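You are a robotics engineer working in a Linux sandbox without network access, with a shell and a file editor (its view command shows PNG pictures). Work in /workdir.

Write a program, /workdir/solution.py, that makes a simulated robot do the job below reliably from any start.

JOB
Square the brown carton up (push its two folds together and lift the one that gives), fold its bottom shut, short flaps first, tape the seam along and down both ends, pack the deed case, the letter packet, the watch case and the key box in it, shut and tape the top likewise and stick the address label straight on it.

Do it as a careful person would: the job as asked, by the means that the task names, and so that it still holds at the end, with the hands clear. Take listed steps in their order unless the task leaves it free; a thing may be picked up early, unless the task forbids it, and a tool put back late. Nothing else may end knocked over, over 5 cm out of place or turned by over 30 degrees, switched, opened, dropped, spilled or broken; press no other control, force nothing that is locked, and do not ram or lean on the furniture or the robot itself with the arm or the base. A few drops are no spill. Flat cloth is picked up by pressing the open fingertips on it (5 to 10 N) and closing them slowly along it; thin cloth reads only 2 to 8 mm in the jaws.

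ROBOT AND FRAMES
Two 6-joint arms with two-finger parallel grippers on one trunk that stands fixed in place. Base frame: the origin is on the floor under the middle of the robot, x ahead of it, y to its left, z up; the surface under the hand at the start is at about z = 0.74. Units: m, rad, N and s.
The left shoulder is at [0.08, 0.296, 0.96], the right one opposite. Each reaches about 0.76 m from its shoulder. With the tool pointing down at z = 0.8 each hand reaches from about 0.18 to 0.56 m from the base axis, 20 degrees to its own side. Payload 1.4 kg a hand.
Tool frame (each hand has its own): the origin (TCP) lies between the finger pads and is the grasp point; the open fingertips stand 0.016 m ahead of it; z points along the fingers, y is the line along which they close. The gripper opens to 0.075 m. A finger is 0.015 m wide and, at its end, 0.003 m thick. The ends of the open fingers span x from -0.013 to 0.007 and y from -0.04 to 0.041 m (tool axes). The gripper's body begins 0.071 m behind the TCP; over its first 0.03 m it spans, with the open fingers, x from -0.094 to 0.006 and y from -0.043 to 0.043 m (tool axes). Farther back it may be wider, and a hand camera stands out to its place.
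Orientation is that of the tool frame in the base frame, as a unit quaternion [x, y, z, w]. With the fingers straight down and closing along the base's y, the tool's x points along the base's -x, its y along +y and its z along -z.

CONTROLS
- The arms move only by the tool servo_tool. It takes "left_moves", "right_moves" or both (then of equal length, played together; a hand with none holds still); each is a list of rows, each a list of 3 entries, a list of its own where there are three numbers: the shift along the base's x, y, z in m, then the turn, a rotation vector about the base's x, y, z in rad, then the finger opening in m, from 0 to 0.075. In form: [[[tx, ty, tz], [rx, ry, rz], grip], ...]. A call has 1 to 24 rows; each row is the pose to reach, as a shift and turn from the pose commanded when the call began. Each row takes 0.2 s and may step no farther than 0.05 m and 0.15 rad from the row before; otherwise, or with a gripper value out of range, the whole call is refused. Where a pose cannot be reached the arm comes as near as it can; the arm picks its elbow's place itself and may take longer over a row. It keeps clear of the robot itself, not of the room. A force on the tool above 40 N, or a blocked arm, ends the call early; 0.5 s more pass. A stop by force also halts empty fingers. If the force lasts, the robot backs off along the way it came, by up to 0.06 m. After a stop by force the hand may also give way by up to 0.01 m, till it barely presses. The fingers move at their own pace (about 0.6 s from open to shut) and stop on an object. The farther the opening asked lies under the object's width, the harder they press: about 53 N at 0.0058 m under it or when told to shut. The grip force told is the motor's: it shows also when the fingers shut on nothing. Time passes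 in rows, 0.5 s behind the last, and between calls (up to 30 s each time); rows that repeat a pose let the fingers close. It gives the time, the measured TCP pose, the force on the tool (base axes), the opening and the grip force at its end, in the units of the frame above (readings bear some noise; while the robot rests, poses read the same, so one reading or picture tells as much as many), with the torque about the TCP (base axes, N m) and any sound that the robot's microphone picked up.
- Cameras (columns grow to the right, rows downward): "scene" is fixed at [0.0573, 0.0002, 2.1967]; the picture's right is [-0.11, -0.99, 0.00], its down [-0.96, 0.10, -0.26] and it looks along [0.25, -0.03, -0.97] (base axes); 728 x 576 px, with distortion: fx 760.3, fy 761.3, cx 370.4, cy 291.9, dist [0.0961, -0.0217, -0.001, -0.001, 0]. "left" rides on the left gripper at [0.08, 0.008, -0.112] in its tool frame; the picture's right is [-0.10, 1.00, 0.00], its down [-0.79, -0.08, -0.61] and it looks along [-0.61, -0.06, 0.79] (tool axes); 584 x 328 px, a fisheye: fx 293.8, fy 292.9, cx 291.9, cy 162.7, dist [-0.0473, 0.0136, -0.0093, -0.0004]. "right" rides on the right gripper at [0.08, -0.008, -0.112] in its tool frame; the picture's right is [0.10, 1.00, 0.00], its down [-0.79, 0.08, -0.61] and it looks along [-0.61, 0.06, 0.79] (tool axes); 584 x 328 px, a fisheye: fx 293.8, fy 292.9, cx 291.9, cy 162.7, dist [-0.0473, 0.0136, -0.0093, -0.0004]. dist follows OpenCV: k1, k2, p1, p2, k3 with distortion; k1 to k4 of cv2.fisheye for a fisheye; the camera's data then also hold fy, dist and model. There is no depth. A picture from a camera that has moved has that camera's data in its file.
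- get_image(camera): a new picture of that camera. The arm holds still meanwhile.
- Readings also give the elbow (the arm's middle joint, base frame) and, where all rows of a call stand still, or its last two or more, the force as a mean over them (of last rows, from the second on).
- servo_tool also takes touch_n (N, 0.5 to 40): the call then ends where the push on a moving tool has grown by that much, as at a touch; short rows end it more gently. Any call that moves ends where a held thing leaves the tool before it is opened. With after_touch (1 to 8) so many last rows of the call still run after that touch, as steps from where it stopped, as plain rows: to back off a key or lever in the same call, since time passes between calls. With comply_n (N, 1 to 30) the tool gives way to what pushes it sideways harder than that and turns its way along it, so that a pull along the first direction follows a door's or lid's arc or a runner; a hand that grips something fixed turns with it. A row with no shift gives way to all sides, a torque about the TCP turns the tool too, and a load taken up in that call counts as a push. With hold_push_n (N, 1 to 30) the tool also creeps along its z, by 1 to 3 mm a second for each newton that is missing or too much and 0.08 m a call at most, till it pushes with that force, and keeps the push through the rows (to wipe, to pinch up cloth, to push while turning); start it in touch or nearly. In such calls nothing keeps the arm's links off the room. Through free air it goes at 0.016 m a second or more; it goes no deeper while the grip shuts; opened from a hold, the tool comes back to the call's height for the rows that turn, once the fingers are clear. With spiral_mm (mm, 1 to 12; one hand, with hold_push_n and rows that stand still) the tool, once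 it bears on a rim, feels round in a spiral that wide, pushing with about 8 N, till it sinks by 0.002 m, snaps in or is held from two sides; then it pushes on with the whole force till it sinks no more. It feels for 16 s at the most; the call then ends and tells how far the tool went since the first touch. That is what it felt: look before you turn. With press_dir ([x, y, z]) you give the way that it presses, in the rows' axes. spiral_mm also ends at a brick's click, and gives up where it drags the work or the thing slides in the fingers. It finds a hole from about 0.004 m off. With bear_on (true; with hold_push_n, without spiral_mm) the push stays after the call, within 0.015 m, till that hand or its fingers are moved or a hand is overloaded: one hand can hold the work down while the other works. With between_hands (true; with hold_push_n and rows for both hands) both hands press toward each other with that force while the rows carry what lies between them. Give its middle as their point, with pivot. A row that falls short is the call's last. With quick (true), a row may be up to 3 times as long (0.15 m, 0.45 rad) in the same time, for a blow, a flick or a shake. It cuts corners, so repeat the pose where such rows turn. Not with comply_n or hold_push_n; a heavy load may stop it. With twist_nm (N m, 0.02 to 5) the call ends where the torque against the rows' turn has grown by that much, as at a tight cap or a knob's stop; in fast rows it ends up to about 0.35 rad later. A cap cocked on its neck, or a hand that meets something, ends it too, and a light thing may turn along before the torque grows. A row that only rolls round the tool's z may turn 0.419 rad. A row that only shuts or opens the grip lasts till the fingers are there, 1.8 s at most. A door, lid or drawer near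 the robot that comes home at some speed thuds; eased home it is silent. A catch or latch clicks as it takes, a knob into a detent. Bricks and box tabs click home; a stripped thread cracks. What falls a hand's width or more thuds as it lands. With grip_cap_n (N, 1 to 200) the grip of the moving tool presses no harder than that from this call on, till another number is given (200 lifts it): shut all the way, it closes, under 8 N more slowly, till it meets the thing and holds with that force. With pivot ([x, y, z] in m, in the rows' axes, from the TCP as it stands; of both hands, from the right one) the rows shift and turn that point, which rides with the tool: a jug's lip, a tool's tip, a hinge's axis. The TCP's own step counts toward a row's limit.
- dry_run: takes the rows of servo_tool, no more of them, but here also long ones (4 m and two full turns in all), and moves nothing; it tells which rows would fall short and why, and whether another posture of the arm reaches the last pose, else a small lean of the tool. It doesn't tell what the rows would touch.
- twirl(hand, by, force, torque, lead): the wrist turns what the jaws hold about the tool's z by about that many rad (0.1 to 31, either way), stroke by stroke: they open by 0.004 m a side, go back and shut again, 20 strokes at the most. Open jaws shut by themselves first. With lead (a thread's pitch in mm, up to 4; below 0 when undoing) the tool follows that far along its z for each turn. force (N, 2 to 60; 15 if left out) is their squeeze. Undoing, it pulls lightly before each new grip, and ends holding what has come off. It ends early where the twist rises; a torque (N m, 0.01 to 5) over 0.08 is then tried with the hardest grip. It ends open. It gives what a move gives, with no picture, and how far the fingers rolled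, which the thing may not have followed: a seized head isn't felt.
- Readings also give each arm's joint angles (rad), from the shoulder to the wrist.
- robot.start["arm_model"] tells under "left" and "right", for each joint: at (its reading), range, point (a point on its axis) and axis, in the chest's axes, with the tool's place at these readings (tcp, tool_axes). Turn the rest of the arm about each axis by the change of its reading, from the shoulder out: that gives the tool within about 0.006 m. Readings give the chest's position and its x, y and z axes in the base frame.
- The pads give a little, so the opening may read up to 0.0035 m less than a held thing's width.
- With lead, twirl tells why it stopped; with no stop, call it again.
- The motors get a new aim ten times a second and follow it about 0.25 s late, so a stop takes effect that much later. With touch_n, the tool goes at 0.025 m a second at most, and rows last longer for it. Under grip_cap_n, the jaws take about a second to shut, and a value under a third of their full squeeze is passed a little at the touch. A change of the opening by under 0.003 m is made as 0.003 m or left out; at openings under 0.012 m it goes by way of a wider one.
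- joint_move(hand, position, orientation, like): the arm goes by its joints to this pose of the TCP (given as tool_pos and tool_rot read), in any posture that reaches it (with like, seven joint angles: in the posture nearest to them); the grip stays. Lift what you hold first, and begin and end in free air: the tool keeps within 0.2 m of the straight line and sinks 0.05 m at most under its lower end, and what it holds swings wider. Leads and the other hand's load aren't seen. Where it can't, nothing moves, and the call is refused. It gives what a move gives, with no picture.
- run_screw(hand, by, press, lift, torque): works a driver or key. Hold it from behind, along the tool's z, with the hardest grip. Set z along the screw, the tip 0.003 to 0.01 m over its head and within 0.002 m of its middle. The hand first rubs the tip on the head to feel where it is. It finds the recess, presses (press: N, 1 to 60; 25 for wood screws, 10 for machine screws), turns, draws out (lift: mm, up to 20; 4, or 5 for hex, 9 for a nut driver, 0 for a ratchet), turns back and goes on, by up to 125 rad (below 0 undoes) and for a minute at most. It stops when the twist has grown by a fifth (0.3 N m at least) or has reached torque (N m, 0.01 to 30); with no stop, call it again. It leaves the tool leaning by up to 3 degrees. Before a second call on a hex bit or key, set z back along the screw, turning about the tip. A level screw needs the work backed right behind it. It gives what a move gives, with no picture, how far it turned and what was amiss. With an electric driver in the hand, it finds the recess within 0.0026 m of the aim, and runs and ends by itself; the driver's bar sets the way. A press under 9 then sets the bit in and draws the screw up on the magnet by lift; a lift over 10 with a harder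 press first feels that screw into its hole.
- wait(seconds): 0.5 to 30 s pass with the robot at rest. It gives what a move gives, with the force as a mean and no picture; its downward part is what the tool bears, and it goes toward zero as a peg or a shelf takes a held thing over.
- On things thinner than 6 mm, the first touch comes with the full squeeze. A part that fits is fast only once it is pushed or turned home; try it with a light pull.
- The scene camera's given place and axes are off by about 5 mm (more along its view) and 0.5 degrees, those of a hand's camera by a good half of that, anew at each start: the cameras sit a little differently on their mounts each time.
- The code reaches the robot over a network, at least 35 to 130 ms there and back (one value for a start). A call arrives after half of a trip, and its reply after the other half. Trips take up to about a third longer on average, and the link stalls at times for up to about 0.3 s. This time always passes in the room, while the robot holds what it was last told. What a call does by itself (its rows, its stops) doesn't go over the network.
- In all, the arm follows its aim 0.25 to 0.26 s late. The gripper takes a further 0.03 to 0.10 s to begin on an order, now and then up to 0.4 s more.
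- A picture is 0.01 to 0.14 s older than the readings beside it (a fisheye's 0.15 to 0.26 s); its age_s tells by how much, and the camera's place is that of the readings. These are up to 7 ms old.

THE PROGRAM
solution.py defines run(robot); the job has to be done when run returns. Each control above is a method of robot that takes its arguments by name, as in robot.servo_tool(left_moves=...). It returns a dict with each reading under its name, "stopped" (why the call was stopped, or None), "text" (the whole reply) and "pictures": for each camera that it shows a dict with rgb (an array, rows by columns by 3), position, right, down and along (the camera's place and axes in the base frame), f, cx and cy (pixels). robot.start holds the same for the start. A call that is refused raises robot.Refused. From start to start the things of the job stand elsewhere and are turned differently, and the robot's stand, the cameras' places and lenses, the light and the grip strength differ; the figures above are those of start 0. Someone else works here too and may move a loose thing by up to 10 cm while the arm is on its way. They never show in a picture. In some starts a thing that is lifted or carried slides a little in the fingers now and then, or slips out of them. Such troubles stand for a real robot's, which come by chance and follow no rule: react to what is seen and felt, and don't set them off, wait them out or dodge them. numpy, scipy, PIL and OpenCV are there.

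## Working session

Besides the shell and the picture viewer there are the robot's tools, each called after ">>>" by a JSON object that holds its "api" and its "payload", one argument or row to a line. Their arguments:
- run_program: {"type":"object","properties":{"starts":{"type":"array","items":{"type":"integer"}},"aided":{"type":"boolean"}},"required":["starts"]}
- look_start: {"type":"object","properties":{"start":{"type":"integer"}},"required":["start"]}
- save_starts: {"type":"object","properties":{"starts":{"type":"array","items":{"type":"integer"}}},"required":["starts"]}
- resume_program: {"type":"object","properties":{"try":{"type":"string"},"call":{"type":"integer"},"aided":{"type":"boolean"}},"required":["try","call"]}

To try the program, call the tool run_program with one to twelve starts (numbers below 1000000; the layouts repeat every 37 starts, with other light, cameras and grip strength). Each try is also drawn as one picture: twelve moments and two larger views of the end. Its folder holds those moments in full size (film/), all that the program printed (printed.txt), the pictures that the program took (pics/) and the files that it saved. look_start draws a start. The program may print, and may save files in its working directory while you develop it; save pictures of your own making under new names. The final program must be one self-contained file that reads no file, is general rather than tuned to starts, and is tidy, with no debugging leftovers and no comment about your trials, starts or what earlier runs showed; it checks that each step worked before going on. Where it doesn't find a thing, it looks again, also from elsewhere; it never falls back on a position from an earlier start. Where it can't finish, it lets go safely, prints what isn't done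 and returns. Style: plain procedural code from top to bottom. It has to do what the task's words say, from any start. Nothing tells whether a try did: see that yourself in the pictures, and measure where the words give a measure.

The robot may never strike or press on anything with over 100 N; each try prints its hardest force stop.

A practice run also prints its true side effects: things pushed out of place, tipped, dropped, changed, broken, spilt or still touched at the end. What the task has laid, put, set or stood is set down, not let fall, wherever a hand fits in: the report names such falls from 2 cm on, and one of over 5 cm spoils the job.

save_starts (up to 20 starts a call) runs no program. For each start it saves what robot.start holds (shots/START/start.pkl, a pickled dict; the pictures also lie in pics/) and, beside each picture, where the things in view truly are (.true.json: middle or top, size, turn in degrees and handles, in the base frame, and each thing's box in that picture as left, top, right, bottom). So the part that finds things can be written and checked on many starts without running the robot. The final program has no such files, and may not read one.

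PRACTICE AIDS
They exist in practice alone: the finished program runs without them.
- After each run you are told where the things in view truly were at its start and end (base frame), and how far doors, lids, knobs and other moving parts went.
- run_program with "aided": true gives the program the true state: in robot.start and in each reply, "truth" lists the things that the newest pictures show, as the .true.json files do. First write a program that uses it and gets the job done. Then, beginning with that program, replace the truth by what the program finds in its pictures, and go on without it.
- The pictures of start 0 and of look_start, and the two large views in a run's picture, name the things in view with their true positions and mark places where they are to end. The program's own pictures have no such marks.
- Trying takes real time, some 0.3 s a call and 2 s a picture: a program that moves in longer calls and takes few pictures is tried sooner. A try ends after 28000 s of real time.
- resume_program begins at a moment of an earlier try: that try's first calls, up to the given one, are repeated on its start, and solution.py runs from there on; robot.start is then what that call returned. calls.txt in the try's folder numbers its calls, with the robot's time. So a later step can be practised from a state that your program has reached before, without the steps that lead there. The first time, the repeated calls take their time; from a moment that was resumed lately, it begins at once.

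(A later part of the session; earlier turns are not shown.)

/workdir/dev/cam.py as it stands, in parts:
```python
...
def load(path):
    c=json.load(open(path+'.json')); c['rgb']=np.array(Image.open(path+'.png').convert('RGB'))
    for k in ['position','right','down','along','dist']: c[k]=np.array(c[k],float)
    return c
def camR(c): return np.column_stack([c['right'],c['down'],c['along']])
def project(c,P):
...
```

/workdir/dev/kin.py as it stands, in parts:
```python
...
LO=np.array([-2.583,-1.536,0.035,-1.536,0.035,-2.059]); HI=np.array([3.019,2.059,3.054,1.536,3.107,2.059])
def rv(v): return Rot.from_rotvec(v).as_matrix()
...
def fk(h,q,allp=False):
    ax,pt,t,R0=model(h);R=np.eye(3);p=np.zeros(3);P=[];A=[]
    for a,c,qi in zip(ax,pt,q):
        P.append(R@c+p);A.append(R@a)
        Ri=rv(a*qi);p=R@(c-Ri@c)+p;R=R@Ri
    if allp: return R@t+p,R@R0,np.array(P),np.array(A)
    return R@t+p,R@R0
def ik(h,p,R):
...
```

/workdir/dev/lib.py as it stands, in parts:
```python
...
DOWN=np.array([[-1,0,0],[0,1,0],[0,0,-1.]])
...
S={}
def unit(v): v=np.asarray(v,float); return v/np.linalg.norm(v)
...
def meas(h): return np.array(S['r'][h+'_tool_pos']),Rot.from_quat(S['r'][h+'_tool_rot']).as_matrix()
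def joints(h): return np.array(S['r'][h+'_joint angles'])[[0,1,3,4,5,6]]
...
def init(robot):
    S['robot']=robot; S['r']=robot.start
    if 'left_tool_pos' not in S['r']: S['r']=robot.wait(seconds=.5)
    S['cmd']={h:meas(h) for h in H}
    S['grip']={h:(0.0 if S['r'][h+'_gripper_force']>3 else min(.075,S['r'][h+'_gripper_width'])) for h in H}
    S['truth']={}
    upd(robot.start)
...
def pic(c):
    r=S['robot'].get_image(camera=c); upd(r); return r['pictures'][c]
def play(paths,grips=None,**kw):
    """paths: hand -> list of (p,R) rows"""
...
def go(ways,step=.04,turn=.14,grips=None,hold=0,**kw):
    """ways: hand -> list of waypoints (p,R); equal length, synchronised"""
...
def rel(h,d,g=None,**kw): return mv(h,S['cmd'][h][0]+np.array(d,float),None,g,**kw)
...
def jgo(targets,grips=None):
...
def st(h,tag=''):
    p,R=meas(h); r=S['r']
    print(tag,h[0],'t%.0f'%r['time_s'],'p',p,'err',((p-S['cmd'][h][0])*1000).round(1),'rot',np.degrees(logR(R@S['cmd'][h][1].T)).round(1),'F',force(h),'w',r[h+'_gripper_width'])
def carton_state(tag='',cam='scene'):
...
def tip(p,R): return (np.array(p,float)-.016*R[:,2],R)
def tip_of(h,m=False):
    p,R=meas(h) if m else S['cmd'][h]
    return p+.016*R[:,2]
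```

>>> {"api": "run_program", "payload": {
  "starts": [35],
  "aided": true
}}

```text
start 35: the program ran to its end; ended at 27 s after 22 calls; force stops 0; side effects: none; picture: runs/008_start35/film.png
truly, at the start (base frame, m): deed case middle [0.458, -0.566, 0.758], turned 143.0 degrees; brown carton inside top [0.38, -0.01, 0.823], turned -90.0 degrees; letter packet middle [0.309, 0.277, 0.752], turned -116.0 degrees; watch case middle [0.428, 0.403, 0.756], turned -21.0 degrees; key box middle [0.417, 0.224, 0.753], turned -23.0 degrees; address label middle [0.54, 0.23, 0.815], turned -90.0 degrees; brown carton left bottom flap middle [0.338, 0.03, 0.748], turned to 0.0 degrees (shut 90.0, open 0.0); red tape gun middle [0.454, -0.398, 0.769], turned 5.0 degrees; brown carton front bottom flap middle [0.334, -0.01, 0.742], turned to 0.0 degrees (shut 90.0, open 0.0); brown carton left wall middle [0.425, 0.03, 0.748], turned to 2.0 degrees (shut 90.0, open 0.0); brown carton right bottom flap middle [0.338, -0.21, 0.745], turned to -0.0 degrees (shut 90.0, open 0.0); brown carton left top flap middle [0.512, 0.03, 0.748], turned to 0.0 degrees (shut 90.0, open 0.0); label feeder middle [0.566, 0.23, 0.777], turned -90.0 degrees; brown carton back bottom flap middle [0.334, -0.17, 0.751], turned to 0.0 degrees (shut 90.0, open 0.0); brown carton front top flap middle [0.516, -0.01, 0.742], turned to 0.0 degrees (shut 90.0, open 0.0); brown carton back wall middle [0.425, -0.17, 0.751], turned to 178.0 degrees (shut 90.0, open 0.0)
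truly, at the end (base frame, m): deed case middle [0.458, -0.566, 0.758], turned 143.0 degrees; brown carton inside top [0.381, 0.001, 0.823], turned -88.0 degrees; letter packet middle [0.309, 0.277, 0.752], turned -116.0 degrees; watch case middle [0.428, 0.403, 0.756], turned -21.0 degrees; key box middle [0.417, 0.224, 0.753], turned -23.0 degrees; address label middle [0.54, 0.23, 0.815], turned -90.0 degrees; brown carton left bottom flap middle [0.337, 0.039, 0.748], turned to 0.0 degrees (shut 90.0, open 0.0); brown carton left wall middle [0.424, 0.042, 0.748], turned to 2.0 degrees (shut 90.0, open 0.0); brown carton front bottom flap middle [0.334, -0.001, 0.742], turned to 0.0 degrees (shut 90.0, open 0.0); brown carton back wall middle [0.43, -0.158, 0.751], turned to 178.0 degrees (shut 90.0, open 0.0); brown carton left top flap middle [0.512, 0.045, 0.748], turned to 0.0 degrees (shut 90.0, open 0.0); brown carton back bottom flap middle [0.339, -0.161, 0.751], turned to 0.1 degrees (shut 90.0, open 0.0); brown carton back top flap middle [0.522, -0.155, 0.751], turned to 0.1 degrees (shut 90.0, open 0.0); brown carton front top flap middle [0.517, 0.005, 0.742], turned to 0.1 degrees (shut 90.0, open 0.0); red tape gun middle [0.454, -0.398, 0.769], turned 5.0 degrees; label feeder middle [0.566, 0.23, 0.777], turned -90.0 degrees
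truly, parts that move: brown carton left bottom flap turns from 90 (shut) to 0 (open) degrees: 0 at the start, 0 to 0 on the way, 0 at the end; brown carton front bottom flap turns from 90 (shut) to 0 (open) degrees: 0 at the start, 0 to 0 on the way, 0 at the end; brown carton left wall turns from 90 (shut) to 0 (open) degrees: 2 at the start, 2 to 2 on the way, 2 at the end; brown carton right bottom flap turns from 90 (shut) to 0 (open) degrees: -0 at the start, -0 to -0 on the way, -0 at the end; brown carton left top flap turns from 90 (shut) to 0 (open) degrees: 0 at the start, 0 to 0 on the way, 0 at the end; brown carton back bottom flap turns from 90 (shut) to 0 (open) degrees: 0 at the start, 0 to 0.1 on the way, 0.1 at the end; brown carton front top flap turns from 90 (shut) to 0 (open) degrees: 0 at the start, 0 to 0.1 on the way, 0.1 at the end; brown carton back wall turns from 90 (shut) to 0 (open) degrees: 178 at the start, 178 to 178 on the way, 178 at the end
   STOP stopped in row 4 (left hand): the force on the tool changed by as much as was asked; the commanded pose now lies on the row's line, as far along as th
table l t6 p [0.3553 0.1228 0.7553] err [0. 0. 0.] rot [0. 0. 0.] F [ 1.6 -0.2  3. ] w 0.0
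   STOP stopped in row 4 (right hand): the force on the tool changed by as much as was asked; the commanded pose now lies on the row's line, as far along as t
table r t8 p [ 0.4254 -0.3067  0.7555] err [0. 0. 0.] rot [0. 0. 0.] F [-0.2  0.6 -0.7] w 0.0
 r t12 p [ 0.4249 -0.2849  0.7562] err [-0.5 -0.2 -1.3] rot [-0.1  0.1  0.2] F [-0.4 -1.   0.1] w 0.0
 l t12 p [0.3557 0.1148 0.7567] err [ 0.4 -0.  -0.6] rot [-0.2 -0.1 -0.2] F [-0.7  0.2  0.5] w 0.0
pushed babo 0 | bato 0 | bawa 178 | frbo 0 | frto 0 | lebo 0 | leto 0 | lewa 2 | ribo -0
 r t14 p [ 0.4248 -0.2784  0.7946] err [-0.6 -1.2 -4.3] rot [-0.2  0.  -0.1] F [ 0.5  0.9 -0.1] w 0.0
 l t14 p [0.3555 0.1152 0.7567] err [ 0.2  0.5 -0.6] rot [-0.2 -0.1 -0.3] F [ 0.6  0.9 -0.1] w 0.0
15 babo 0 | bato 0 | bawa 178 | frbo -0 | frto 0 | lebo 0 | leto 0 | lewa 2 | ribo -0
 r t16 p [ 0.4255 -0.2377  0.8675] err [ 0.1 -1.9 -3.1] rot [-0.1  0.  -0.1] F [ 0.6 -0.5 -0.7] w 0.0
 l t16 p [0.3558 0.1165 0.7556] err [ 0.5  0.9 -1.7] rot [0.5 0.2 0.3] F [ 0.8 -0.1  0.1] w 0.0
45 babo 0 | bato 0 | bawa 178 | frbo 0 | frto 0 | lebo 0 | leto 0 | lewa 2 | ribo -0
 r t18 p [ 0.4249 -0.1229  0.9172] err [-0.5 -0.2 -0.3] rot [ 0.2 -0.1 -0. ] F [-2.3 -0.7 -1.4] w 0.0
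 l t18 p [0.3562 0.1236 0.7544] err [ 0.9  0.9 -0.8] rot [0.1 0.1 0.2] F [1.  0.  0.5] w 0.0
90 babo 0 | bato 0 | bawa 178 | frbo 0 | frto 0 | lebo 0 | leto 0 | lewa 2 | ribo -0
 r t20 p [ 0.4254 -0.0669  0.9067] err [ 0.   1.1 -1.2] rot [ 0.2 -0.1  0.1] F [-1.6 -0.1  0.1] w 0.0
 l t20 p [0.3548 0.1267 0.7517] err [-0.5  1.3 -1.5] rot [0.4 0.1 0.2] F [-1.5 -0.5  0.6] w 0.0
110 babo 0 | bato 0 | bawa 178 | frbo 0 | frto 0 | lebo 0 | leto 0 | lewa 2 | ribo -0
released babo 0 | bato 0 | bawa 178 | frbo 0 | frto 0 | lebo 0 | leto 0 | lewa 2 | ribo -0
5 s babo 0 | bato 0 | bawa 178 | frbo 0 | frto 0 | lebo 0 | leto 0 | lewa 2 | ribo -0
```

```bash
cd /workdir/dev; cat > ../solution.py <<'E'
import sys; sys.path.insert(0,'/workdir/dev')
from lib import *
import pickle
def run(robot):
    init(robot)
    go({'right':[([.25,-.42,1.0],DOWN)],'left':[([.25,.42,1.0],DOWN)]})
    sc=pic('scene'); c=np.array(S['truth']['brown carton']['centre'])+[0,-.08,0]
    rng=np.random.default_rng(1); out=[]
    for h in H:
        s=1 if h=='left' else -1; n=0
        while n<32:
            q=ik(h,*S['cmd'][h])+rng.normal(0,.45,6)*[1,1,1,1,1,2]
            if min((q-LO).min(),(HI-q).min())<.12 or q[2]<.5: continue
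            p,R=fk(h,q); cp=p+R@[.08,.008*s,-.112]; a=R@[-.61,-.06*s,.79]
            if p[2]<.87 or cp[2]<.93 or p[0]<.22 or p[0]>.58 or s*p[1]<-.15 or s*p[1]>.45 or R[2,2]>.2: continue
            if unit(c-cp)@unit(R@[-.45,0,.9])<.93 or np.linalg.norm(c-cp)>.5: continue
            q0=joints(h); jgo({h:(p,R)}); robot.wait(seconds=.5); S['r']=robot.wait(seconds=.5)
            im=pic(h); out.append((h,joints(h),q0,meas(h),im)); n+=1
        jgo({h:([.25,.42*s,1.0],DOWN)})
    pickle.dump((out,S['truth'],sc),open('cal.pkl','wb'))
E
```

```text
(no output)
```

>>> {"api": "run_program", "payload": {
  "starts": [35,4],
  "aided": true
}}

```text
start 35: the program crashed; ended at 2 s after 2 calls; force stops 0; side effects: none; picture: runs/009_start35/film.png
truly, at the start (base frame, m): deed case middle [0.458, -0.566, 0.758], turned 143.0 degrees; brown carton inside top [0.38, -0.01, 0.823], turned -90.0 degrees; letter packet middle [0.309, 0.277, 0.752], turned -116.0 degrees; watch case middle [0.428, 0.403, 0.756], turned -21.0 degrees; key box middle [0.417, 0.224, 0.753], turned -23.0 degrees; address label middle [0.54, 0.23, 0.815], turned -90.0 degrees; brown carton left bottom flap middle [0.338, 0.03, 0.748], turned to 0.0 degrees (shut 90.0, open 0.0); red tape gun middle [0.454, -0.398, 0.769], turned 5.0 degrees; brown carton front bottom flap middle [0.334, -0.01, 0.742], turned to 0.0 degrees (shut 90.0, open 0.0); brown carton left wall middle [0.425, 0.03, 0.748], turned to 2.0 degrees (shut 90.0, open 0.0); brown carton right bottom flap middle [0.338, -0.21, 0.745], turned to -0.0 degrees (shut 90.0, open 0.0); brown carton left top flap middle [0.512, 0.03, 0.748], turned to 0.0 degrees (shut 90.0, open 0.0); label feeder middle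 [0.566, 0.23, 0.777], turned -90.0 degrees; brown carton back bottom flap middle [0.334, -0.17, 0.751], turned to 0.0 degrees (shut 90.0, open 0.0); brown carton front top flap middle [0.516, -0.01, 0.742], turned to 0.0 degrees (shut 90.0, open 0.0); brown carton back wall middle [0.425, -0.17, 0.751], turned to 178.0 degrees (shut 90.0, open 0.0)
truly, at the end (base frame, m): deed case middle [0.458, -0.566, 0.758], turned 143.0 degrees; brown carton inside top [0.38, -0.01, 0.823], turned -90.0 degrees; letter packet middle [0.309, 0.277, 0.752], turned -116.0 degrees; watch case middle [0.428, 0.403, 0.756], turned -21.0 degrees; key box middle [0.417, 0.224, 0.753], turned -23.0 degrees; address label middle [0.54, 0.23, 0.815], turned -90.0 degrees; red tape gun middle [0.454, -0.398, 0.769], turned 5.0 degrees; brown carton right bottom flap middle [0.338, -0.21, 0.745], turned to -0.0 degrees (shut 90.0, open 0.0); brown carton back bottom flap middle [0.334, -0.17, 0.751], turned to 0.0 degrees (shut 90.0, open 0.0); brown carton back wall middle [0.425, -0.17, 0.751], turned to 178.0 degrees (shut 90.0, open 0.0); label feeder middle [0.566, 0.23, 0.777], turned -90.0 degrees; brown carton back top flap middle [0.516, -0.17, 0.751], turned to 0.0 degrees (shut 90.0, open 0.0)
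truly, parts that move: brown carton left bottom flap turns from 90 (shut) to 0 (open) degrees: 0 at the start, 0 to 0 on the way, 0 at the end; brown carton front bottom flap turns from 90 (shut) to 0 (open) degrees: 0 at the start, 0 to 0 on the way, 0 at the end; brown carton left wall turns from 90 (shut) to 0 (open) degrees: 2 at the start, 2 to 2 on the way, 2 at the end; brown carton right bottom flap turns from 90 (shut) to 0 (open) degrees: -0 at the start, -0 to -0 on the way, -0 at the end; brown carton left top flap turns from 90 (shut) to 0 (open) degrees: 0 at the start, 0 to 0 on the way, 0 at the end; brown carton back bottom flap turns from 90 (shut) to 0 (open) degrees: 0 at the start, 0 to 0 on the way, 0 at the end; brown carton front top flap turns from 90 (shut) to 0 (open) degrees: 0 at the start, 0 to 0 on the way, 0 at the end; brown carton back wall turns from 90 (shut) to 0 (open) degrees: 178 at the start, 178 to 178 on the way, 178 at the end
Traceback (most recent call last):
  File "solution.py", line 7, in run
    sc=pic('scene'); c=np.array(S['truth']['brown carton']['centre'])+[0,-.08,0]
                                ~~~~~~~~~~^^^^^^^^^^^^^^^^
KeyError: 'brown carton'

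start 4: the program ran to its end; ended at 265 s after 260 calls; force stops 0; side effects: none; picture: runs/009_start4/film.png
truly, at the start (base frame, m): brown carton middle [0.475, 0.04, 0.742], turned -90.0 degrees; deed case middle [0.449, -0.537, 0.758], turned 128.0 degrees; brown carton inside top [0.43, 0.04, 0.823], turned -90.0 degrees; letter packet middle [0.463, 0.424, 0.752], turned -90.0 degrees; watch case middle [0.558, 0.398, 0.756], turned 126.0 degrees; key box middle [0.33, 0.316, 0.753], turned 23.0 degrees; address label middle [0.59, 0.28, 0.815], turned -90.0 degrees; brown carton back bottom flap middle [0.384, -0.12, 0.751], turned to 0.0 degrees (shut 90.0, open 0.0); brown carton front bottom flap middle [0.384, 0.04, 0.742], turned to 0.0 degrees (shut 90.0, open 0.0); brown carton left bottom flap middle [0.388, 0.08, 0.748], turned to 0.0 degrees (shut 90.0, open 0.0); brown carton back wall middle [0.475, -0.12, 0.751], turned to 178.0 degrees (shut 90.0, open 0.0); brown carton left wall middle [0.475, 0.08, 0.748], turned to 2.0 degrees (shut 90.0, open 0.0); brown carton back top flap middle [0.566, -0.12, 0.751], turned to 0.0 degrees (shut 90.0, open 0.0); brown carton front top flap middle [0.566, 0.04, 0.742], turned to 0.0 degrees (shut 90.0, open 0.0); brown carton left top flap middle [0.562, 0.08, 0.748], turned to 0.0 degrees (shut 90.0, open 0.0); red tape gun middle [0.504, -0.348, 0.769], turned 5.0 degrees
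truly, at the end (base frame, m): deed case middle [0.449, -0.537, 0.758], turned 128.0 degrees; brown carton inside top [0.43, 0.04, 0.823], turned -90.0 degrees; letter packet middle [0.463, 0.424, 0.752], turned -90.0 degrees; watch case middle [0.558, 0.398, 0.756], turned 126.0 degrees; key box middle [0.33, 0.316, 0.753], turned 23.0 degrees; address label middle [0.59, 0.28, 0.815], turned -90.0 degrees; red tape gun middle [0.504, -0.348, 0.769], turned 5.0 degrees; brown carton right bottom flap middle [0.388, -0.16, 0.745], turned to -0.0 degrees (shut 90.0, open 0.0); brown carton back bottom flap middle [0.384, -0.12, 0.751], turned to 0.0 degrees (shut 90.0, open 0.0); brown carton left bottom flap middle [0.388, 0.08, 0.748], turned to 0.0 degrees (shut 90.0, open 0.0); brown carton back wall middle [0.475, -0.12, 0.751], turned to 178.0 degrees (shut 90.0, open 0.0)
truly, parts that move: brown carton back bottom flap turns from 90 (shut) to 0 (open) degrees: 0 at the start, 0 to 0 on the way, 0 at the end; brown carton front bottom flap turns from 90 (shut) to 0 (open) degrees: 0 at the start, 0 to 0 on the way, 0 at the end; brown carton left bottom flap turns from 90 (shut) to 0 (open) degrees: 0 at the start, 0 to 0 on the way, 0 at the end; brown carton back wall turns from 90 (shut) to 0 (open) degrees: 178 at the start, 178 to 178 on the way, 178 at the end; brown carton left wall turns from 90 (shut) to 0 (open) degrees: 2 at the start, 2 to 2 on the way, 2 at the end; brown carton back top flap turns from 90 (shut) to 0 (open) degrees: 0 at the start, 0 to 0 on the way, 0 at the end; brown carton front top flap turns from 90 (shut) to 0 (open) degrees: 0 at the start, 0 to 0 on the way, 0 at the end; brown carton left top flap turns from 90 (shut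) to 0 (open) degrees: 0 at the start, 0 to 0 on the way, 0 at the end
   NOTE ["left hand out of reach, approached as far as the arm can: row 11 (row 11: the arm would meet the robot's body; short by 0.009 m and 0.14 rad)"]
```

```bash
cd /workdir/dev; cat > calfit.py <<'E'
import pickle,sys
from cam import *
from kin import *
from lib import logR,unit
from scipy.optimize import least_squares
from scipy.ndimage import map_coordinates,gaussian_filter
def moved(c,v):
    d=dict(c); R=rv(v[3:])@camR(c); d['position']=c['position']+v[:3]; d['right'],d['down'],d['along']=R.T; return d
def model_edges(cx,cy):
    # (a,b,outward,ztop,zbot)
    E=[]
    def e(x0,y0,x1,y1,n,zt,zb): E.append((np.array([cx+x0,cy+y0]),np.array([cx+x1,cy+y1]),np.array(n,float),zt,zb))
    for s in(-1,1):
        e(s*.131,-.27,s*.131,-.125,[s,0],.753,.7495)
        e(s*.131,-.115,s*.131,-.045,[s,0],.753,.7402)
        e(s*.131,-.03,s*.131,.11,[s,0],.7435,.7402)
    e(-.045,-.28,.045,-.28,[0,-1],.753,.7465)
    e(-.045,.12,.045,.12,[0,1],.7465,.7402)
    return E
def fit(c,cx,cy,show=False):
    rgb=c['rgb'].astype(float)+8; f=gaussian_filter((rgb[...,0]-rgb[...,1])/(rgb[...,0]+rgb[...,1]),.6)
    V=gaussian_filter(rgb.max(2),.6)
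    v=np.zeros(6)
    for rng in [26,14,7,4,3,3]:
        d=moved(c,v); PP=[];NN=[];TT=[]
        for a,b,n,zt,zb in model_edges(cx,cy)+[(np.array([cx-.125,cy+y]),np.array([cx-.055,cy+y]),np.array([0,s*1.]),zt,zb) for y,s,zt,zb in[(-.277,-1,.753,.7465),(.117,1,.7465,.7402)]]+[(np.array([cx+.125,cy+y]),np.array([cx+.055,cy+y]),np.array([0,s*1.]),zt,zb) for y,s,zt,zb in[(-.277,-1,.753,.7465),(.117,1,.7465,.7402)]]:
            m=int(np.linalg.norm(b-a)/.004); P=np.linspace(a,b,m)
            z=zb if (d['position'][:2]-a)@n>0 else zt
            P=np.c_[P,np.full(m,z)]; u=project(d,P); t=project(d,P+np.r_[unit(b-a),0]*.001)-u; t/=np.linalg.norm(t,axis=1)[:,None]
            nn=np.c_[-t[:,1],t[:,0]]; nn*=np.sign(((project(d,P+np.r_[n,0]*.001)-u)*nn).sum(1))[:,None]
            k=np.arange(-rng-3,rng+3.01,.25); q=u[:,None]+k[None,:,None]*nn[:,None]
            F=map_coordinates(f,[q[...,1],q[...,0]],order=1,cval=0); B=map_coordinates(V,[q[...,1],q[...,0]],order=1,cval=0)
            sc=np.minimum(F[:,:-24]-.03,-.06-F[:,24:]); sc[(B[:,24:]<50)]=-1
            G=(F[:,8:-16]-F[:,16:-8])*(sc>0); j=G.argmax(1); ok=G.max(1)>.02
            PP.append(P[ok]);NN.append(nn[ok]);TT.append(q[np.arange(m),j+12][ok])
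        PP,NN,TT=map(np.concatenate,(PP,NN,TT))
        if len(PP)<40: return None
        r=least_squares(lambda v:np.r_[((project(moved(c,v),PP)-TT)*NN).sum(1),v[:3]*(rng*10),v[3:]*3],v,loss='soft_l1',f_scale=.5); v=r.x
    cov=np.linalg.inv(r.jac.T@r.jac)
    return v,np.sqrt(np.diag(cov)),np.median(abs(r.fun)),len(PP)
if __name__=='__main__':
    out,T,sc=pickle.load(open(sys.argv[1],'rb')); cx,cy=float(sys.argv[2]),float(sys.argv[3]); res=[]
    np.set_printoptions(precision=1,suppress=True,linewidth=200)
    for h,q,q0,(p,R),c in out:
        r=fit(c,cx,cy)
        if r is None: continue
        v,sd,e,n=r; dp=v[:3]+(rv(v[3:])-np.eye(3))@(p-c['position'])
        _,_,P,A=fk(h,q,True); J=np.vstack([np.cross(A,p-P).T,A.T]); dq=np.linalg.solve(J,np.r_[dp,v[3:]])
        if sd[:3].max()<.003: print(h[0],'dp',dp*1000,'w_tool',np.degrees(R.T@v[3:]),'dq',np.degrees(dq),'dir',np.sign(q-q0).astype(int),'%.2f'%e,n)
        res.append((h,q,q0,p,R,c['position'],v,sd,e,n))
    pickle.dump(res,open(sys.argv[1]+'.fit','wb'))
E
python3 calfit.py ../runs/009_start4/cal.pkl .475 .04
```

```text
l dp [-1.6  3.  -5.1] w_tool [-1.6  1.4  0.5] dq [ 0.5  0.4 -0.1  0.7  1.9 -0.7] dir [ 1  1 -1 -1 -1  1] 0.25 225
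l dp [ 1.8  3.7 -2.6] w_tool [-1.9 -0.5  1. ] dq [ 0.1  1.2 -1.6  1.8  1.4 -0.9] dir [ 1  1 -1  1  1 -1] 0.25 194
l dp [-0.2  2.9 -2.7] w_tool [-2.1 -0.6  1.3] dq [ 0.6  0.9 -0.9  1.4  1.9 -0.4] dir [ 1  1 -1  1  1 -1] 0.25 220
l dp [ 3.8  5.8 -2.5] w_tool [-1.6 -0.8  1.4] dq [-0.3  0.5 -0.1  0.6  1.4 -1.4] dir [ 1 -1  1 -1  1  1] 0.25 259
l dp [-0.6  1.5 -3.8] w_tool [-1.7  1.6  0.2] dq [ 0.6  0.9 -1.2  1.4  2.1 -0.4] dir [-1  1 -1  1 -1 -1] 0.24 220
l dp [ 1.2  5.4 -2.9] w_tool [-1.5  1.7  0.9] dq [ 0.3  0.3  0.3  0.4  2.  -0.7] dir [ 1 -1  1 -1  1 -1] 0.25 231
l dp [-2.5  4.5 -3.7] w_tool [-1.   1.8  1.5] dq [ 0.5  0.4  0.9  0.   2.  -0.4] dir [ 1  1 -1 -1  1 -1] 0.24 192
l dp [-0.1  5.8  2. ] w_tool [-1.6  0.8  1.7] dq [ 0.1 -2.   4.8 -3.4  1.8 -2.2] dir [ 1  1 -1  1  1 -1] 0.26 243
l dp [ 1.7  7.1 -1.2] w_tool [0.8 1.4 1.7] dq [-0.5 -0.1  1.  -0.4  1.3 -1.8] dir [ 1 -1  1 -1  1 -1] 0.26 195
l dp [ 3.7  7.8 -1.2] w_tool [-0.8  1.8  1.7] dq [-0.5 -0.6  2.7 -2.7  1.9 -2.6] dir [1 1 1 1 1 1] 0.25 205
l dp [1.4 4.3 0.2] w_tool [-0.3  1.8  1.9] dq [-0.4 -0.3  2.  -3.   1.7 -3.2] dir [-1 -1  1 -1  1 -1] 0.25 245
l dp [0.6 4.1 2.9] w_tool [0.3 2.1 1.7] dq [ 0.1  0.1  0.2  0.8  1.9 -1. ] dir [-1 -1  1 -1 -1 -1] 0.24 187
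l dp [2.1 4.3 3.3] w_tool [0.7 1.7 2.2] dq [-0.3 -0.6  1.4 -0.5  1.7 -2. ] dir [ 1  1 -1 -1  1  1] 0.25 233
l dp [2.3 5.3 3.1] w_tool [-0.8  1.8  1.8] dq [-0.2 -1.   2.6 -1.8  2.  -2. ] dir [ 1 -1  1 -1  1 -1] 0.25 250
```

```bash
cd /workdir/dev; python3 sheet.py 009_start4 left,right 4 .7 - 0:64:4; python3 - <<'E'
import pickle,numpy as np
np.set_printoptions(precision=1,suppress=True,linewidth=200)
for r in pickle.load(open('../runs/009_start4/cal.pkl.fit','rb')): print(r[0][0],r[7][:3].max().round(4),r[9],end=' | ')
E
```

```text
/workdir/runs/009_start4 16 (1632, 916)
l 0.0013 225 | l 0.007 164 | l 0.0018 194 | l 0.0023 220 | l 0.0022 259 | l 0.003 247 | l 0.0018 220 | l 0.0029 231 | l 0.0019 192 | l 0.0022 243 | l 0.0045 155 | l 0.0037 211 | l 0.006 150 | l 0.0037 143 | l 0.0034 175 | l 0.0024 195 | l 0.0024 205 | l 0.0017 245 | l 0.0036 190 | l 0.0038 203 | l 0.0036 204 | l 0.0054 145 | l 0.0093 177 | l 0.0098 144 | l 0.0038 152 | l 0.0018 187 | l 0.0212 165 | l 0.0016 233 | l 0.0075 173 | l 0.0051 134 | l 0.0022 250 | l 0.0086 169 | r 0.0414 52 | r 0.1114 55 | 
```

View /workdir/v/a.png

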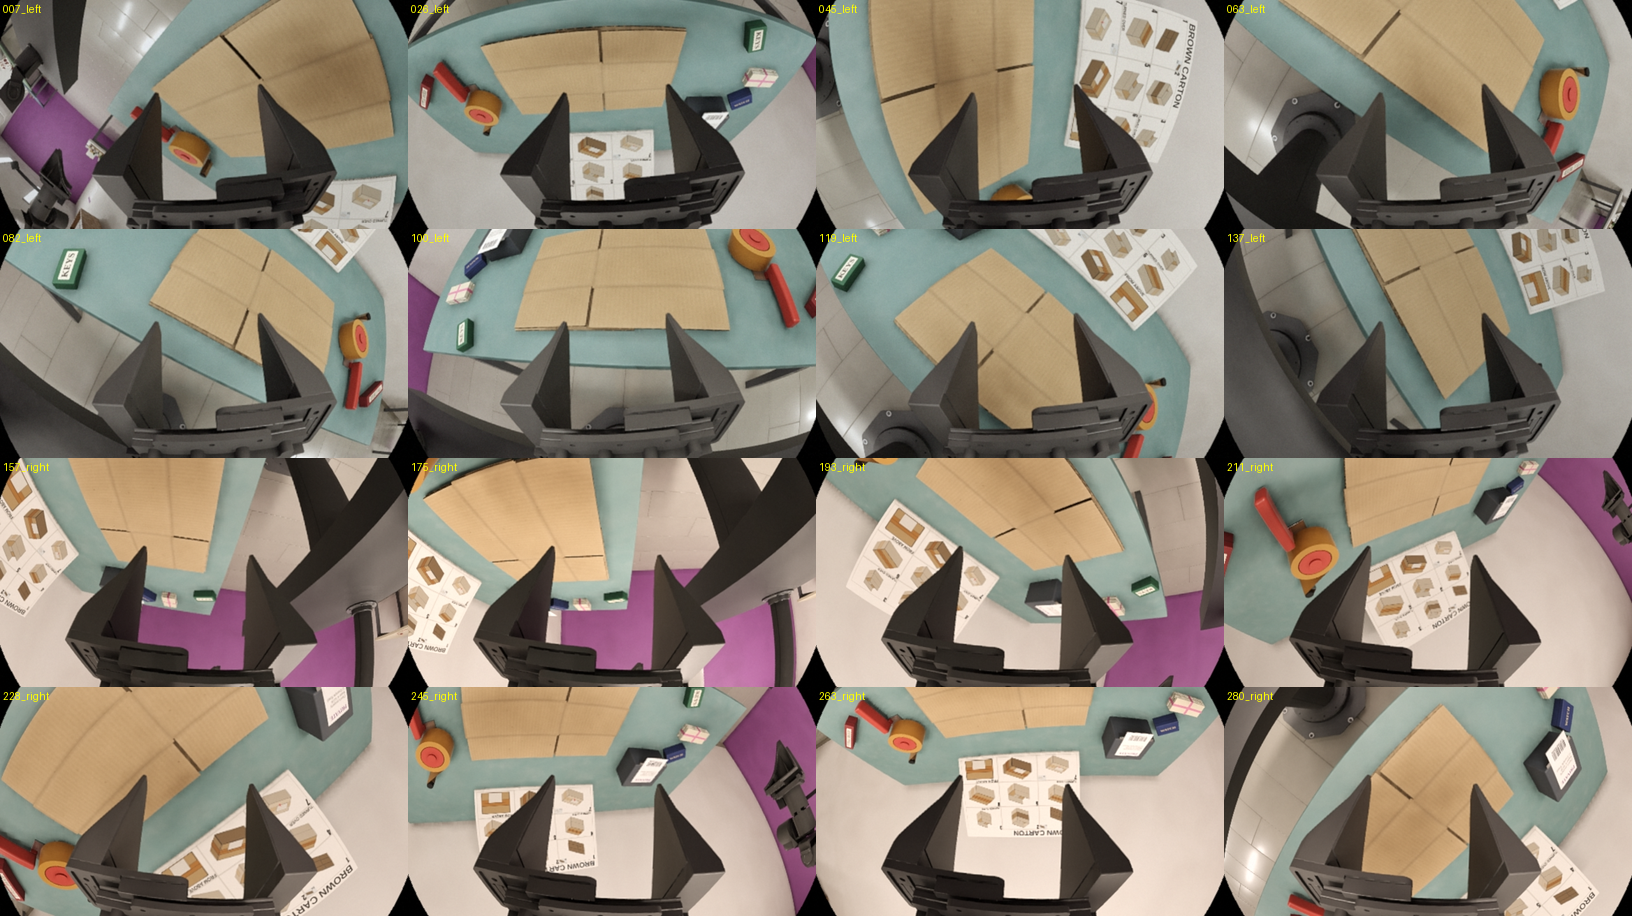

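```bash
cd /workdir/dev; python3 - <<'E'
s=open('calfit.py').read()
s=s.replace("    V=gaussian_filter(rgb.max(2),.6)\n","""    V=gaussian_filter(rgb.max(2),.6)
    t0=np.median(f[(f<np.percentile(f[V>60],3)+.05)&(V>60)]); f=f-t0-.13
""")
s=s.replace("if sd[:3].max()<.003:","if sd[:3].max()<.0035:")
s=s.replace("'dir',np.sign(q-q0).astype(int),","'q',q,'g',np.array([grav(h,q)[3:]])[0],")
s=s.replace("if __name__","""def grav(h,q):
    p,R,P,A=fk(h,q,True); com=p+R@[-.035,0,-.11]
    return np.array([a@np.cross(com-c,[0,0,-9.81*.7]) for a,c in zip(A,P)])
if __name__""")
open('calfit.py','w').write(s)
E
python3 calfit.py ../runs/009_start4/cal.pkl .475 .04
```

```text
(no output)
```

```bash
cd /workdir/dev; python3 - <<'E'
import pickle,numpy as np
out,T,sc=pickle.load(open('../runs/009_start4/cal.pkl','rb'))
for i in [0,5,33,40]:
    rgb=out[i][4]['rgb'].astype(float)+8;f=(rgb[...,0]-rgb[...,1])/(rgb[...,0]+rgb[...,1]);V=rgb.max(2)
    print(np.histogram(f[V>60],np.arange(-.3,.3,.025))[0]//100)
E
sed -i 's/f=f-t0-.13/f=f-t0-.10/' calfit.py; sed -i 's/sc=np.minimum(F\[:,:-24\]-.03,-.06-F\[:,24:\])/sc=np.minimum(F[:,:-24]-.04,-.05-F[:,24:])/' calfit.py;  python3 calfit.py ../runs/009_start4/cal.pkl .475 .04
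```

```text
[  0   0   0   0   0   0   0   7 142 134  16  37 373 136 290 212  38   5
   7  35  44  35   9]
[  0   0   0   0   1   1   0  11 370 102  16  23 621 244 191  80   5   5
   3   6   3   2  15]
[  0   0   0   1   0   0   0   0   0  61 152  12  15 452 320 212  60   8
   4   6   7  43  94]
[  0   0   0   1   1   0   0   0   1 131 192  14  23 522 306 200 128   8
   4   6   4  16  62]
l dp [-1.1  3.6 -0.5] w_tool [-1.1  2.   0.2] dq [ 0.2  0.9 -1.8  3.   1.4 -1.2] q [ 0.5  0.5  1.7  0.8  1.  -0.2] g [ 0.1  0.2 -0. ] 0.53 115
l dp [ 1.8  3.6 -2.5] w_tool [-1.9 -0.5  1. ] dq [ 0.1  1.2 -1.6  1.8  1.4 -0.9] q [0.7 0.5 1.5 0.9 1.6 1. ] g [ 0.2  0.1 -0. ] 0.25 196
l dp [-0.3  3.  -2.7] w_tool [-2.1 -0.5  1.3] dq [ 0.6  0.9 -0.8  1.4  1.9 -0.4] q [1.  0.5 1.1 1.3 1.9 0.9] g [ 0.2 -0.1  0. ] 0.25 220
l dp [ 3.7  5.4 -2.3] w_tool [-1.6 -0.8  1.4] dq [-0.2  0.6 -0.3  0.7  1.4 -1.2] q [1.  0.2 1.7 1.1 1.9 1.1] g [ 0.1 -0.1 -0. ] 0.25 261
l dp [ 3.5  2.6 -2.1] w_tool [-2.  -0.9  0.9] dq [ 0.2  1.7 -2.1  1.8  1.8 -1. ] q [0.7 0.2 1.4 1.4 1.4 1.1] g [ 0.1  0.1 -0. ] 0.25 247
l dp [-1.9  0.6 -3.1] w_tool [-1.9  1.5  0.1] dq [ 0.8  0.5 -0.8  1.1  2.2  0.1] q [ 0.3  0.5  1.2  1.4  0.9 -0.2] g [ 0.   0.2 -0. ] 0.25 220
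l dp [ 1.   7.1 -3.1] w_tool [-1.4  1.5  1. ] dq [ 0.1 -0.2  1.   0.1  1.8 -1.1] q [ 0.8  0.2  1.6  1.3  1.5 -0.3] g [ 0.  0. -0.] 0.25 230
l dp [-0.1  6.   2.4] w_tool [-1.6  0.7  1.7] dq [ 0.1 -2.2  4.9 -3.5  1.7 -2.3] q [ 1.4  1.   1.1  1.1  2.8 -0.6] g [-0.1 -0.4  0. ] 0.25 247
l dp [5.7 6.3 4.6] w_tool [1.6 0.4 1.8] dq [-1.4 -0.2 -1.2  2.4 -0.  -2.3] q [ 1.   0.1  2.2  0.4  2.2 -1.7] g [ 0.3 -0.2  0. ] 0.26 185
l dp [4.1 8.5 1.3] w_tool [-0.7  1.5  1.7] dq [-0.7 -1.3  2.6 -2.2  1.6 -2.9] q [ 1.3  0.1  2.3  0.6  2.4 -1.2] g [ 0.1 -0.3  0. ] 0.26 197
l dp [1.3 4.6 0.5] w_tool [-0.4  1.8  1.9] dq [-0.4 -0.5  2.1 -3.1  1.7 -3.4] q [ 1.3  0.   2.5  0.4  2.7 -1.5] g [ 0.2 -0.4  0. ] 0.24 245
l dp [1.9 3.8 4.2] w_tool [0.5 1.9 1.9] dq [-0.1  0.3 -0.6  1.5  1.6 -1.2] q [ 0.9  0.7  1.5  0.9  2.2 -1.3] g [ 0.  -0.3  0. ] 0.24 195
l dp [2.1 4.5 3.4] w_tool [0.7 1.6 2.3] dq [-0.3 -0.6  1.6 -0.6  1.7 -2.1] q [ 1.3  0.9  1.4  0.8  2.7 -1.8] g [ 0.1 -0.4 -0. ] 0.25 234
l dp [2.3 5.2 3.2] w_tool [-0.8  1.8  1.8] dq [-0.2 -1.   2.6 -1.7  2.  -2. ] q [ 1.4  0.8  1.5  0.9  2.7 -1.1] g [-0.1 -0.4  0. ] 0.25 249
r dp [-4.8  4.3  0.6] w_tool [-1.1 -0.7  1.1] dq [ 0.5 -0.8  0.6 -0.3 -1.   1.4] q [ 0.7  0.   1.9  0.8  1.8 -0.1] g [ 0.3 -0.1  0. ] 0.26 159
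r dp [0.2 3.1 1.5] w_tool [-1.3  0.8  0.4] dq [-0.1 -0.5  1.1 -1.4 -1.2  0.5] q [0.5 0.7 1.1 1.  1.4 1.2] g [ 0.3  0.1 -0. ] 0.25 156
r dp [-0.2  3.2 -2.7] w_tool [-1.9 -0.6  0.6] dq [-0.2 -1.7  3.7 -3.4 -1.4  0.6] q [0.3 0.9 0.9 1.3 1.4 0.5] g [-0.1  0.1 -0. ] 0.25 131
r dp [-0.7  3.7 -0.7] w_tool [-1.9  0.   0.4] dq [-0.  -1.8  3.8 -3.3 -1.4  0.6] q [0.3 0.9 0.9 1.3 1.4 0.8] g [ 0.   0.1 -0. ] 0.24 142
r dp [-0.3  4.3 -3.2] w_tool [-1.6 -0.9  0.8] dq [-0.1 -1.   2.1 -2.3 -1.5  0.8] q [0.3 0.4 1.4 1.3 1.5 0.2] g [ 0.  0. -0.] 0.25 159
r dp [ 0.6  6.  -6.7] w_tool [-0.5  0.2  1. ] dq [ 0.4  0.6  0.6 -1.7 -0.1  1.3] q [0.8 0.8 0.9 1.3 1.7 1.6] g [ 0.1 -0.  -0. ] 0.25 192
r dp [-2.7  9.8 -4.5] w_tool [-0.8  0.3  1.1] dq [ 0.9  0.5  0.3 -1.  -0.6  1.9] q [0.8 0.4 1.2 1.4 1.9 0.9] g [ 0.2 -0.1  0. ] 0.25 178
```

```bash
cd /workdir/dev; cat > calglob.py <<'E'
import pickle,sys
from cam import *
from kin import *
from lib import logR,unit
from calfit import moved,model_edges
from scipy.optimize import least_squares
from scipy.ndimage import map_coordinates,gaussian_filter
np.set_printoptions(precision=2,suppress=True,linewidth=200)
def chroma(c):
    L=np.log(cv2.GaussianBlur(c['rgb'].astype(np.float32),(0,0),.6)+6); return np.dstack([L[...,0]-L[...,1],L[...,2]-L[...,1],L[...,1]])
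def table_col(cs):
    A=np.concatenate([chroma(c).reshape(-1,3) for c in cs]); A=A[A[:,2]>np.log(80)]
    t=np.percentile(A[:,0],8); return np.median(A[abs(A[:,0]-t)<.04],0)
def grav(h,q):
    p,R,P,A=fk(h,q,True); M=[(p+R@[-.035,0,-.10],.7,6),(P[4],.4,4),((P[2]+P[3])/2,1.,3),((P[1]+P[2])/2,1.4,2)]
    return np.array([sum(a@np.cross(com-c,[0,0,-9.81*m]) for com,m,k in M if i<k) for i,(a,c) in enumerate(zip(A,P))])
def measure(d,C,t0,edges,rng):
    PP=[];NN=[];TT=[];II=[]
    f=np.hypot(C[...,0]-t0[0],C[...,1]-t0[1]); V=C[...,2]
    lin=np.exp(C[...,2]); g=((C[...,0]-t0[0])*.73-(C[...,1]-t0[1])*.68)
    for ie,(a,b,n,zt,zb,kind) in enumerate(edges):
        m=max(3,int(np.linalg.norm(b-a)/(.004 if kind==0 else .015))); P=np.linspace(a,b,m)
        z=zb if (d['position'][:2]-a)@n>0 else zt
        if z is None: continue
        P=np.c_[P,np.full(m,z)]; P=P[unit(d['along'])@((P-d['position'])/np.linalg.norm(P-d['position'],axis=1)[:,None]).T>.5]; m=len(P)
        if m==0: continue
        u=project(d,P); t=project(d,P+np.r_[unit(b-a),0]*.001)-u; t/=np.linalg.norm(t,axis=1)[:,None]
        nn=np.c_[-t[:,1],t[:,0]]; nn*=np.sign(((project(d,P+np.r_[n,0]*.001)-u)*nn).sum(1))[:,None]
        k=np.arange(-rng-3,rng+3.01,.25); q=u[:,None]+k[None,:,None]*nn[:,None]
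        S=lambda I,cv:map_coordinates(I,[q[...,1],q[...,0]],order=1,cval=cv)
        F=S(f,.15); B=S(V,0); Gm=S(g,0)
        if kind==0: ok=(Gm[:,:-24]>.3)&(F[:,24:]<.09)&(B[:,24:]>3.9); G=(F[:,8:-16]-F[:,16:-8])*ok
        else: ok=(F[:,:-24]<.08)&(F[:,24:]>.15)&(Gm[:,24:]<.3)&(B[:,24:]>4.3); G=(F[:,16:-8]-F[:,8:-16])*ok
        j=G.argmax(1); ok=G.max(1)>.05
        PP.append(P[ok]);NN.append(nn[ok]);TT.append(q[np.arange(m),j+12][ok]);II.append(np.full(ok.sum(),ie))
    return tuple(map(np.concatenate,(PP,NN,TT,II)))
def carton_edges(cx,cy):
    E=[e+(0,) for e in model_edges(cx,cy)]
    for s in(-1,1):
        E+=[(np.array([cx+s*.125,cy+y]),np.array([cx+s*.055,cy+y]),np.array([0,sg*1.]),zt,zb,0) for y,sg,zt,zb in[(-.277,-1,.753,.7465),(.117,1,.7465,.7402)]]
    return E
if __name__=='__main__':
    out,T,sc=pickle.load(open(sys.argv[1],'rb')); cx,cy=float(sys.argv[2]),float(sys.argv[3])
    E=carton_edges(cx,cy); data=[]
    for h in ['left','right']:
        O=[o for o in out if o[0]==h]; t0=table_col([o[4] for o in O]); print(t0)
        for _,q,q0,(p,R),c in O:
            C=chroma(c); v=np.zeros(6)
            for rng in [26,14,7,4,3]:
                PP,NN,TT,II=measure(moved(c,v),C,t0,E,rng)
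                v=least_squares(lambda v:np.r_[((project(moved(c,v),PP)-TT)*NN).sum(1),v[:3]*(rng*15),v[3:]*3],v,loss='soft_l1',f_scale=.5).x
            data.append(dict(h=h,q=q,q0=q0,p=p,R=R,c={k:x for k,x in c.items() if k!='rgb'},m=(PP,NN,TT,II),g=grav(h,q),v=v))
    pickle.dump((data,E),open(sys.argv[1]+'.m','wb'))
E
cat > calglob2.py <<'E'
from calglob import *
data,E=pickle.load(open(sys.argv[1]+'.m','rb'))
EN=np.array([np.r_[e[2],0] for e in E])
def camof(d,dq,mount):
    p0,R0=fk(d['h'],d['q']);p1,R1=fk(d['h'],d['q']+dq); dR=R1@R0.T; c=dict(d['c'])
    c['position']=d['p']+p1-p0+dR@(c['position']-d['p']+d['R']@mount[:3]); Rc=dR@rv(d['R']@mount[3:])@camR(c); c['right'],c['down'],c['along']=Rc.T
    return c
for h in ['left','right']:
  D=[d for d in data if d['h']==h and len(d['m'][0])>60]
  for name,feat in [('off',lambda d:[np.ones(6)]),('off+g',lambda d:[np.ones(6),d['g']]),('off+sg',lambda d:[np.ones(6),np.tanh(d['g']/.03)]),('off+dir',lambda d:[np.ones(6),np.sign(d['q']-d['q0'])]),('off+q',lambda d:[np.ones(6),d['q']-[.5,.5,1.5,1,1.57,0]]),('off+g+sg',lambda d:[np.ones(6),d['g'],np.tanh(d['g']/.03)])]:
    k=len(feat(D[0])); F=[np.array(feat(d)) for d in D]
    def res(x):
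        o=[]
        for d,f in zip(D,F):
            PP,NN,TT,II=d['m']; c=camof(d,(x[6:6+6*k].reshape(k,6)*f).sum(0),x[:6])
            o.append(((project(c,PP+EN[II]*x[6+6*k:][II,None])-TT)*NN).sum(1)[::2])
        return np.concatenate(o+[x[:3]/.003,x[3:6]/.005,x[6:6+6*k]/.03,x[6+6*k:]/.001])
    r=least_squares(res,np.zeros(6+6*k+len(E)),loss='soft_l1',f_scale=.5,x_scale=.01,max_nfev=15)
    print(h,len(D),name,'med %.2f p90 %.2f'%(np.median(abs(r.fun)),np.percentile(abs(r.fun),90)),'mount',r.x[:3]*1000,np.degrees(r.x[3:6])); print(np.degrees(r.x[6:6+6*k]).reshape(k,6))
  print(r.x[6+6*k:]*1000)
E
python3 calglob.py ../runs/009_start4/cal.pkl .475 .04; time python3 calglob2.py ../runs/009_start4/cal.pkl
```

```text
[-0.17 -0.04  5.05]
[-0.1  -0.08  5.08]
left 32 off med 0.47 p90 1.19 mount [ 3.71 -3.21 -5.48] [-0.07 -0.05  0.14]
[[ 0.59  0.44  0.04  1.1   1.77 -0.54]]
left 32 off+g med 0.43 p90 1.10 mount [ 4.   -3.31 -4.73] [-0.07 -0.09  0.16]
[[ 0.53  0.42  0.    1.22  1.78 -0.66]
 [ 0.    0.01 -0.03  0.37  0.24  8.35]]
left 32 off+sg med 0.41 p90 1.12 mount [ 4.18 -3.08 -5.45] [-0.06 -0.09  0.19]
[[ 0.53  0.25 -0.04  1.12  1.76 -0.64]
 [ 0.    0.25 -0.04  0.1   0.03  0.28]]
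left 32 off+dir med 0.43 p90 1.18 mount [ 3.6  -2.87 -5.11] [-0.04 -0.05  0.1 ]
[[ 0.6   0.49 -0.1   1.15  1.75 -0.61]
 [-0.03  0.01  0.   -0.07  0.01 -0.02]]
left 32 off+q med 0.48 p90 1.14 mount [ 3.2  -3.99 -4.63] [-0.14 -0.11  0.1 ]
[[ 0.67  1.05 -0.61  1.3   1.75 -0.55]
 [-0.37 -0.55 -0.39 -0.4  -0.06  0.06]]
left 32 off+g+sg med 0.40 p90 1.08 mount [ 3.81 -2.95 -5.17] [-0.06 -0.07  0.2 ]
[[ 0.5   0.1   0.07  1.11  1.74 -0.64]
 [ 0.    0.03 -0.02  0.17 -0.02 18.36]
 [ 0.    0.1   0.07  0.09  0.06 -0.51]]
[ 8.84  7.86  7.55 -7.25 -7.11 -4.24  1.85  2.31  1.6   2.57  1.06  1.6 ]
right 32 off med 0.39 p90 1.02 mount [ 1.87  3.99 -0.6 ] [ 0.1  -0.05 -0.04]
[[-0.59  0.43 -0.57 -0.79 -1.46  0.54]]
right 32 off+g med 0.35 p90 0.95 mount [1.   3.91 1.23] [0.04 0.01 0.02]
[[-0.61 -0.41 -0.05 -0.85 -1.46  0.52]
 [-0.    0.06 -0.01  0.4   0.57  2.23]]
right 32 off+sg med 0.38 p90 1.00 mount [ 1.8   3.94 -0.2 ] [ 0.1  -0.06 -0.04]
[[-0.62  0.21 -0.28 -0.83 -1.47  0.56]
 [ 0.    0.21 -0.28  0.06  0.    0.18]]
right 32 off+dir med 0.37 p90 0.98 mount [ 1.85  4.06 -0.34] [ 0.12 -0.04 -0.03]
[[-0.61  0.36 -0.54 -0.8  -1.47  0.53]
 [-0.    0.   -0.   -0.03 -0.01 -0.08]]
right 32 off+q med 0.35 p90 0.99 mount [0.68 4.26 1.36] [ 0.09 -0.02 -0.02]
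[[-0.57 -0.39  0.62 -1.01 -1.46  0.56]
 [ 0.16  0.1  -0.43 -0.52 -0.19  0.03]]
right 32 off+g+sg med 0.34 p90 0.94 mount [1.12 3.87 1.3 ] [ 0.06 -0.01 -0.03]
[[-0.61 -0.2  -0.03 -0.88 -1.47  0.56]
 [ 0.    0.06 -0.    0.34  0.33  2.23]
 [-0.   -0.2  -0.03  0.02  0.05 -0.01]]
[-2.56 -3.35 -3.63  3.01  3.55  6.89  0.47  2.44 -0.23  3.46 -0.08  1.74]
real	0m41.340s
user	0m56.072s
sys	0m0.162s
```

```bash
cd /workdir/dev; cat > ../solution.py <<'E'
import sys; sys.path.insert(0,'/workdir/dev')
from lib import *
def run(robot):
    init(robot)
    go({'right':[([.3,-.3,1.0],DOWN)],'left':[([.3,.3,1.0],DOWN)]})
    RL=DOWN; RR=rv([.15,0,0])@DOWN
    xc=.425
    jgo({'right':([xc,-.305,.85],RR),'left':([xc-.03,.125,.85],RL)},{'right':0.,'left':0.})
    go({'right':[tip([xc-.02,-.305,.755],RR)],'left':[tip([xc-.03,.123,.755],RL)]})
    go({'right':[tip([xc-.02,-.305,.742],RR)],'left':[tip([xc-.03,.123,.742],RL)]},step=.005)
    go({'right':[tip([xc-.02,-.282,.742],RR)],'left':[tip([xc-.03,.104,.742],RL)]},step=.005)
    st('right'); st('left')
    carton_state('pushed'); pic('left'); pic('right')
    p0=S['cmd']['right'][0]; t0=tip_of('left')
    for a0,a1 in [(0,15),(15,45),(45,90),(90,105)]:
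        A=np.radians(np.linspace(a0,a1,8)[1:])
        P=[(p0+[0,.16*(1-np.cos(a))+.002,.16*np.sin(a)],RR) for a in A]
        L=[tip(t0,rv([-max(0,a-.7)*.6,0,0])@DOWN) for a in A]
        play({'right':P,'left':L}); st('right'); st('left'); carton_state(a1); pic('right')
    rel('right',[0,-.15,0]); carton_state('released')
    robot.wait(seconds=5); carton_state('5 s')
E
```

```text
(no output)
```

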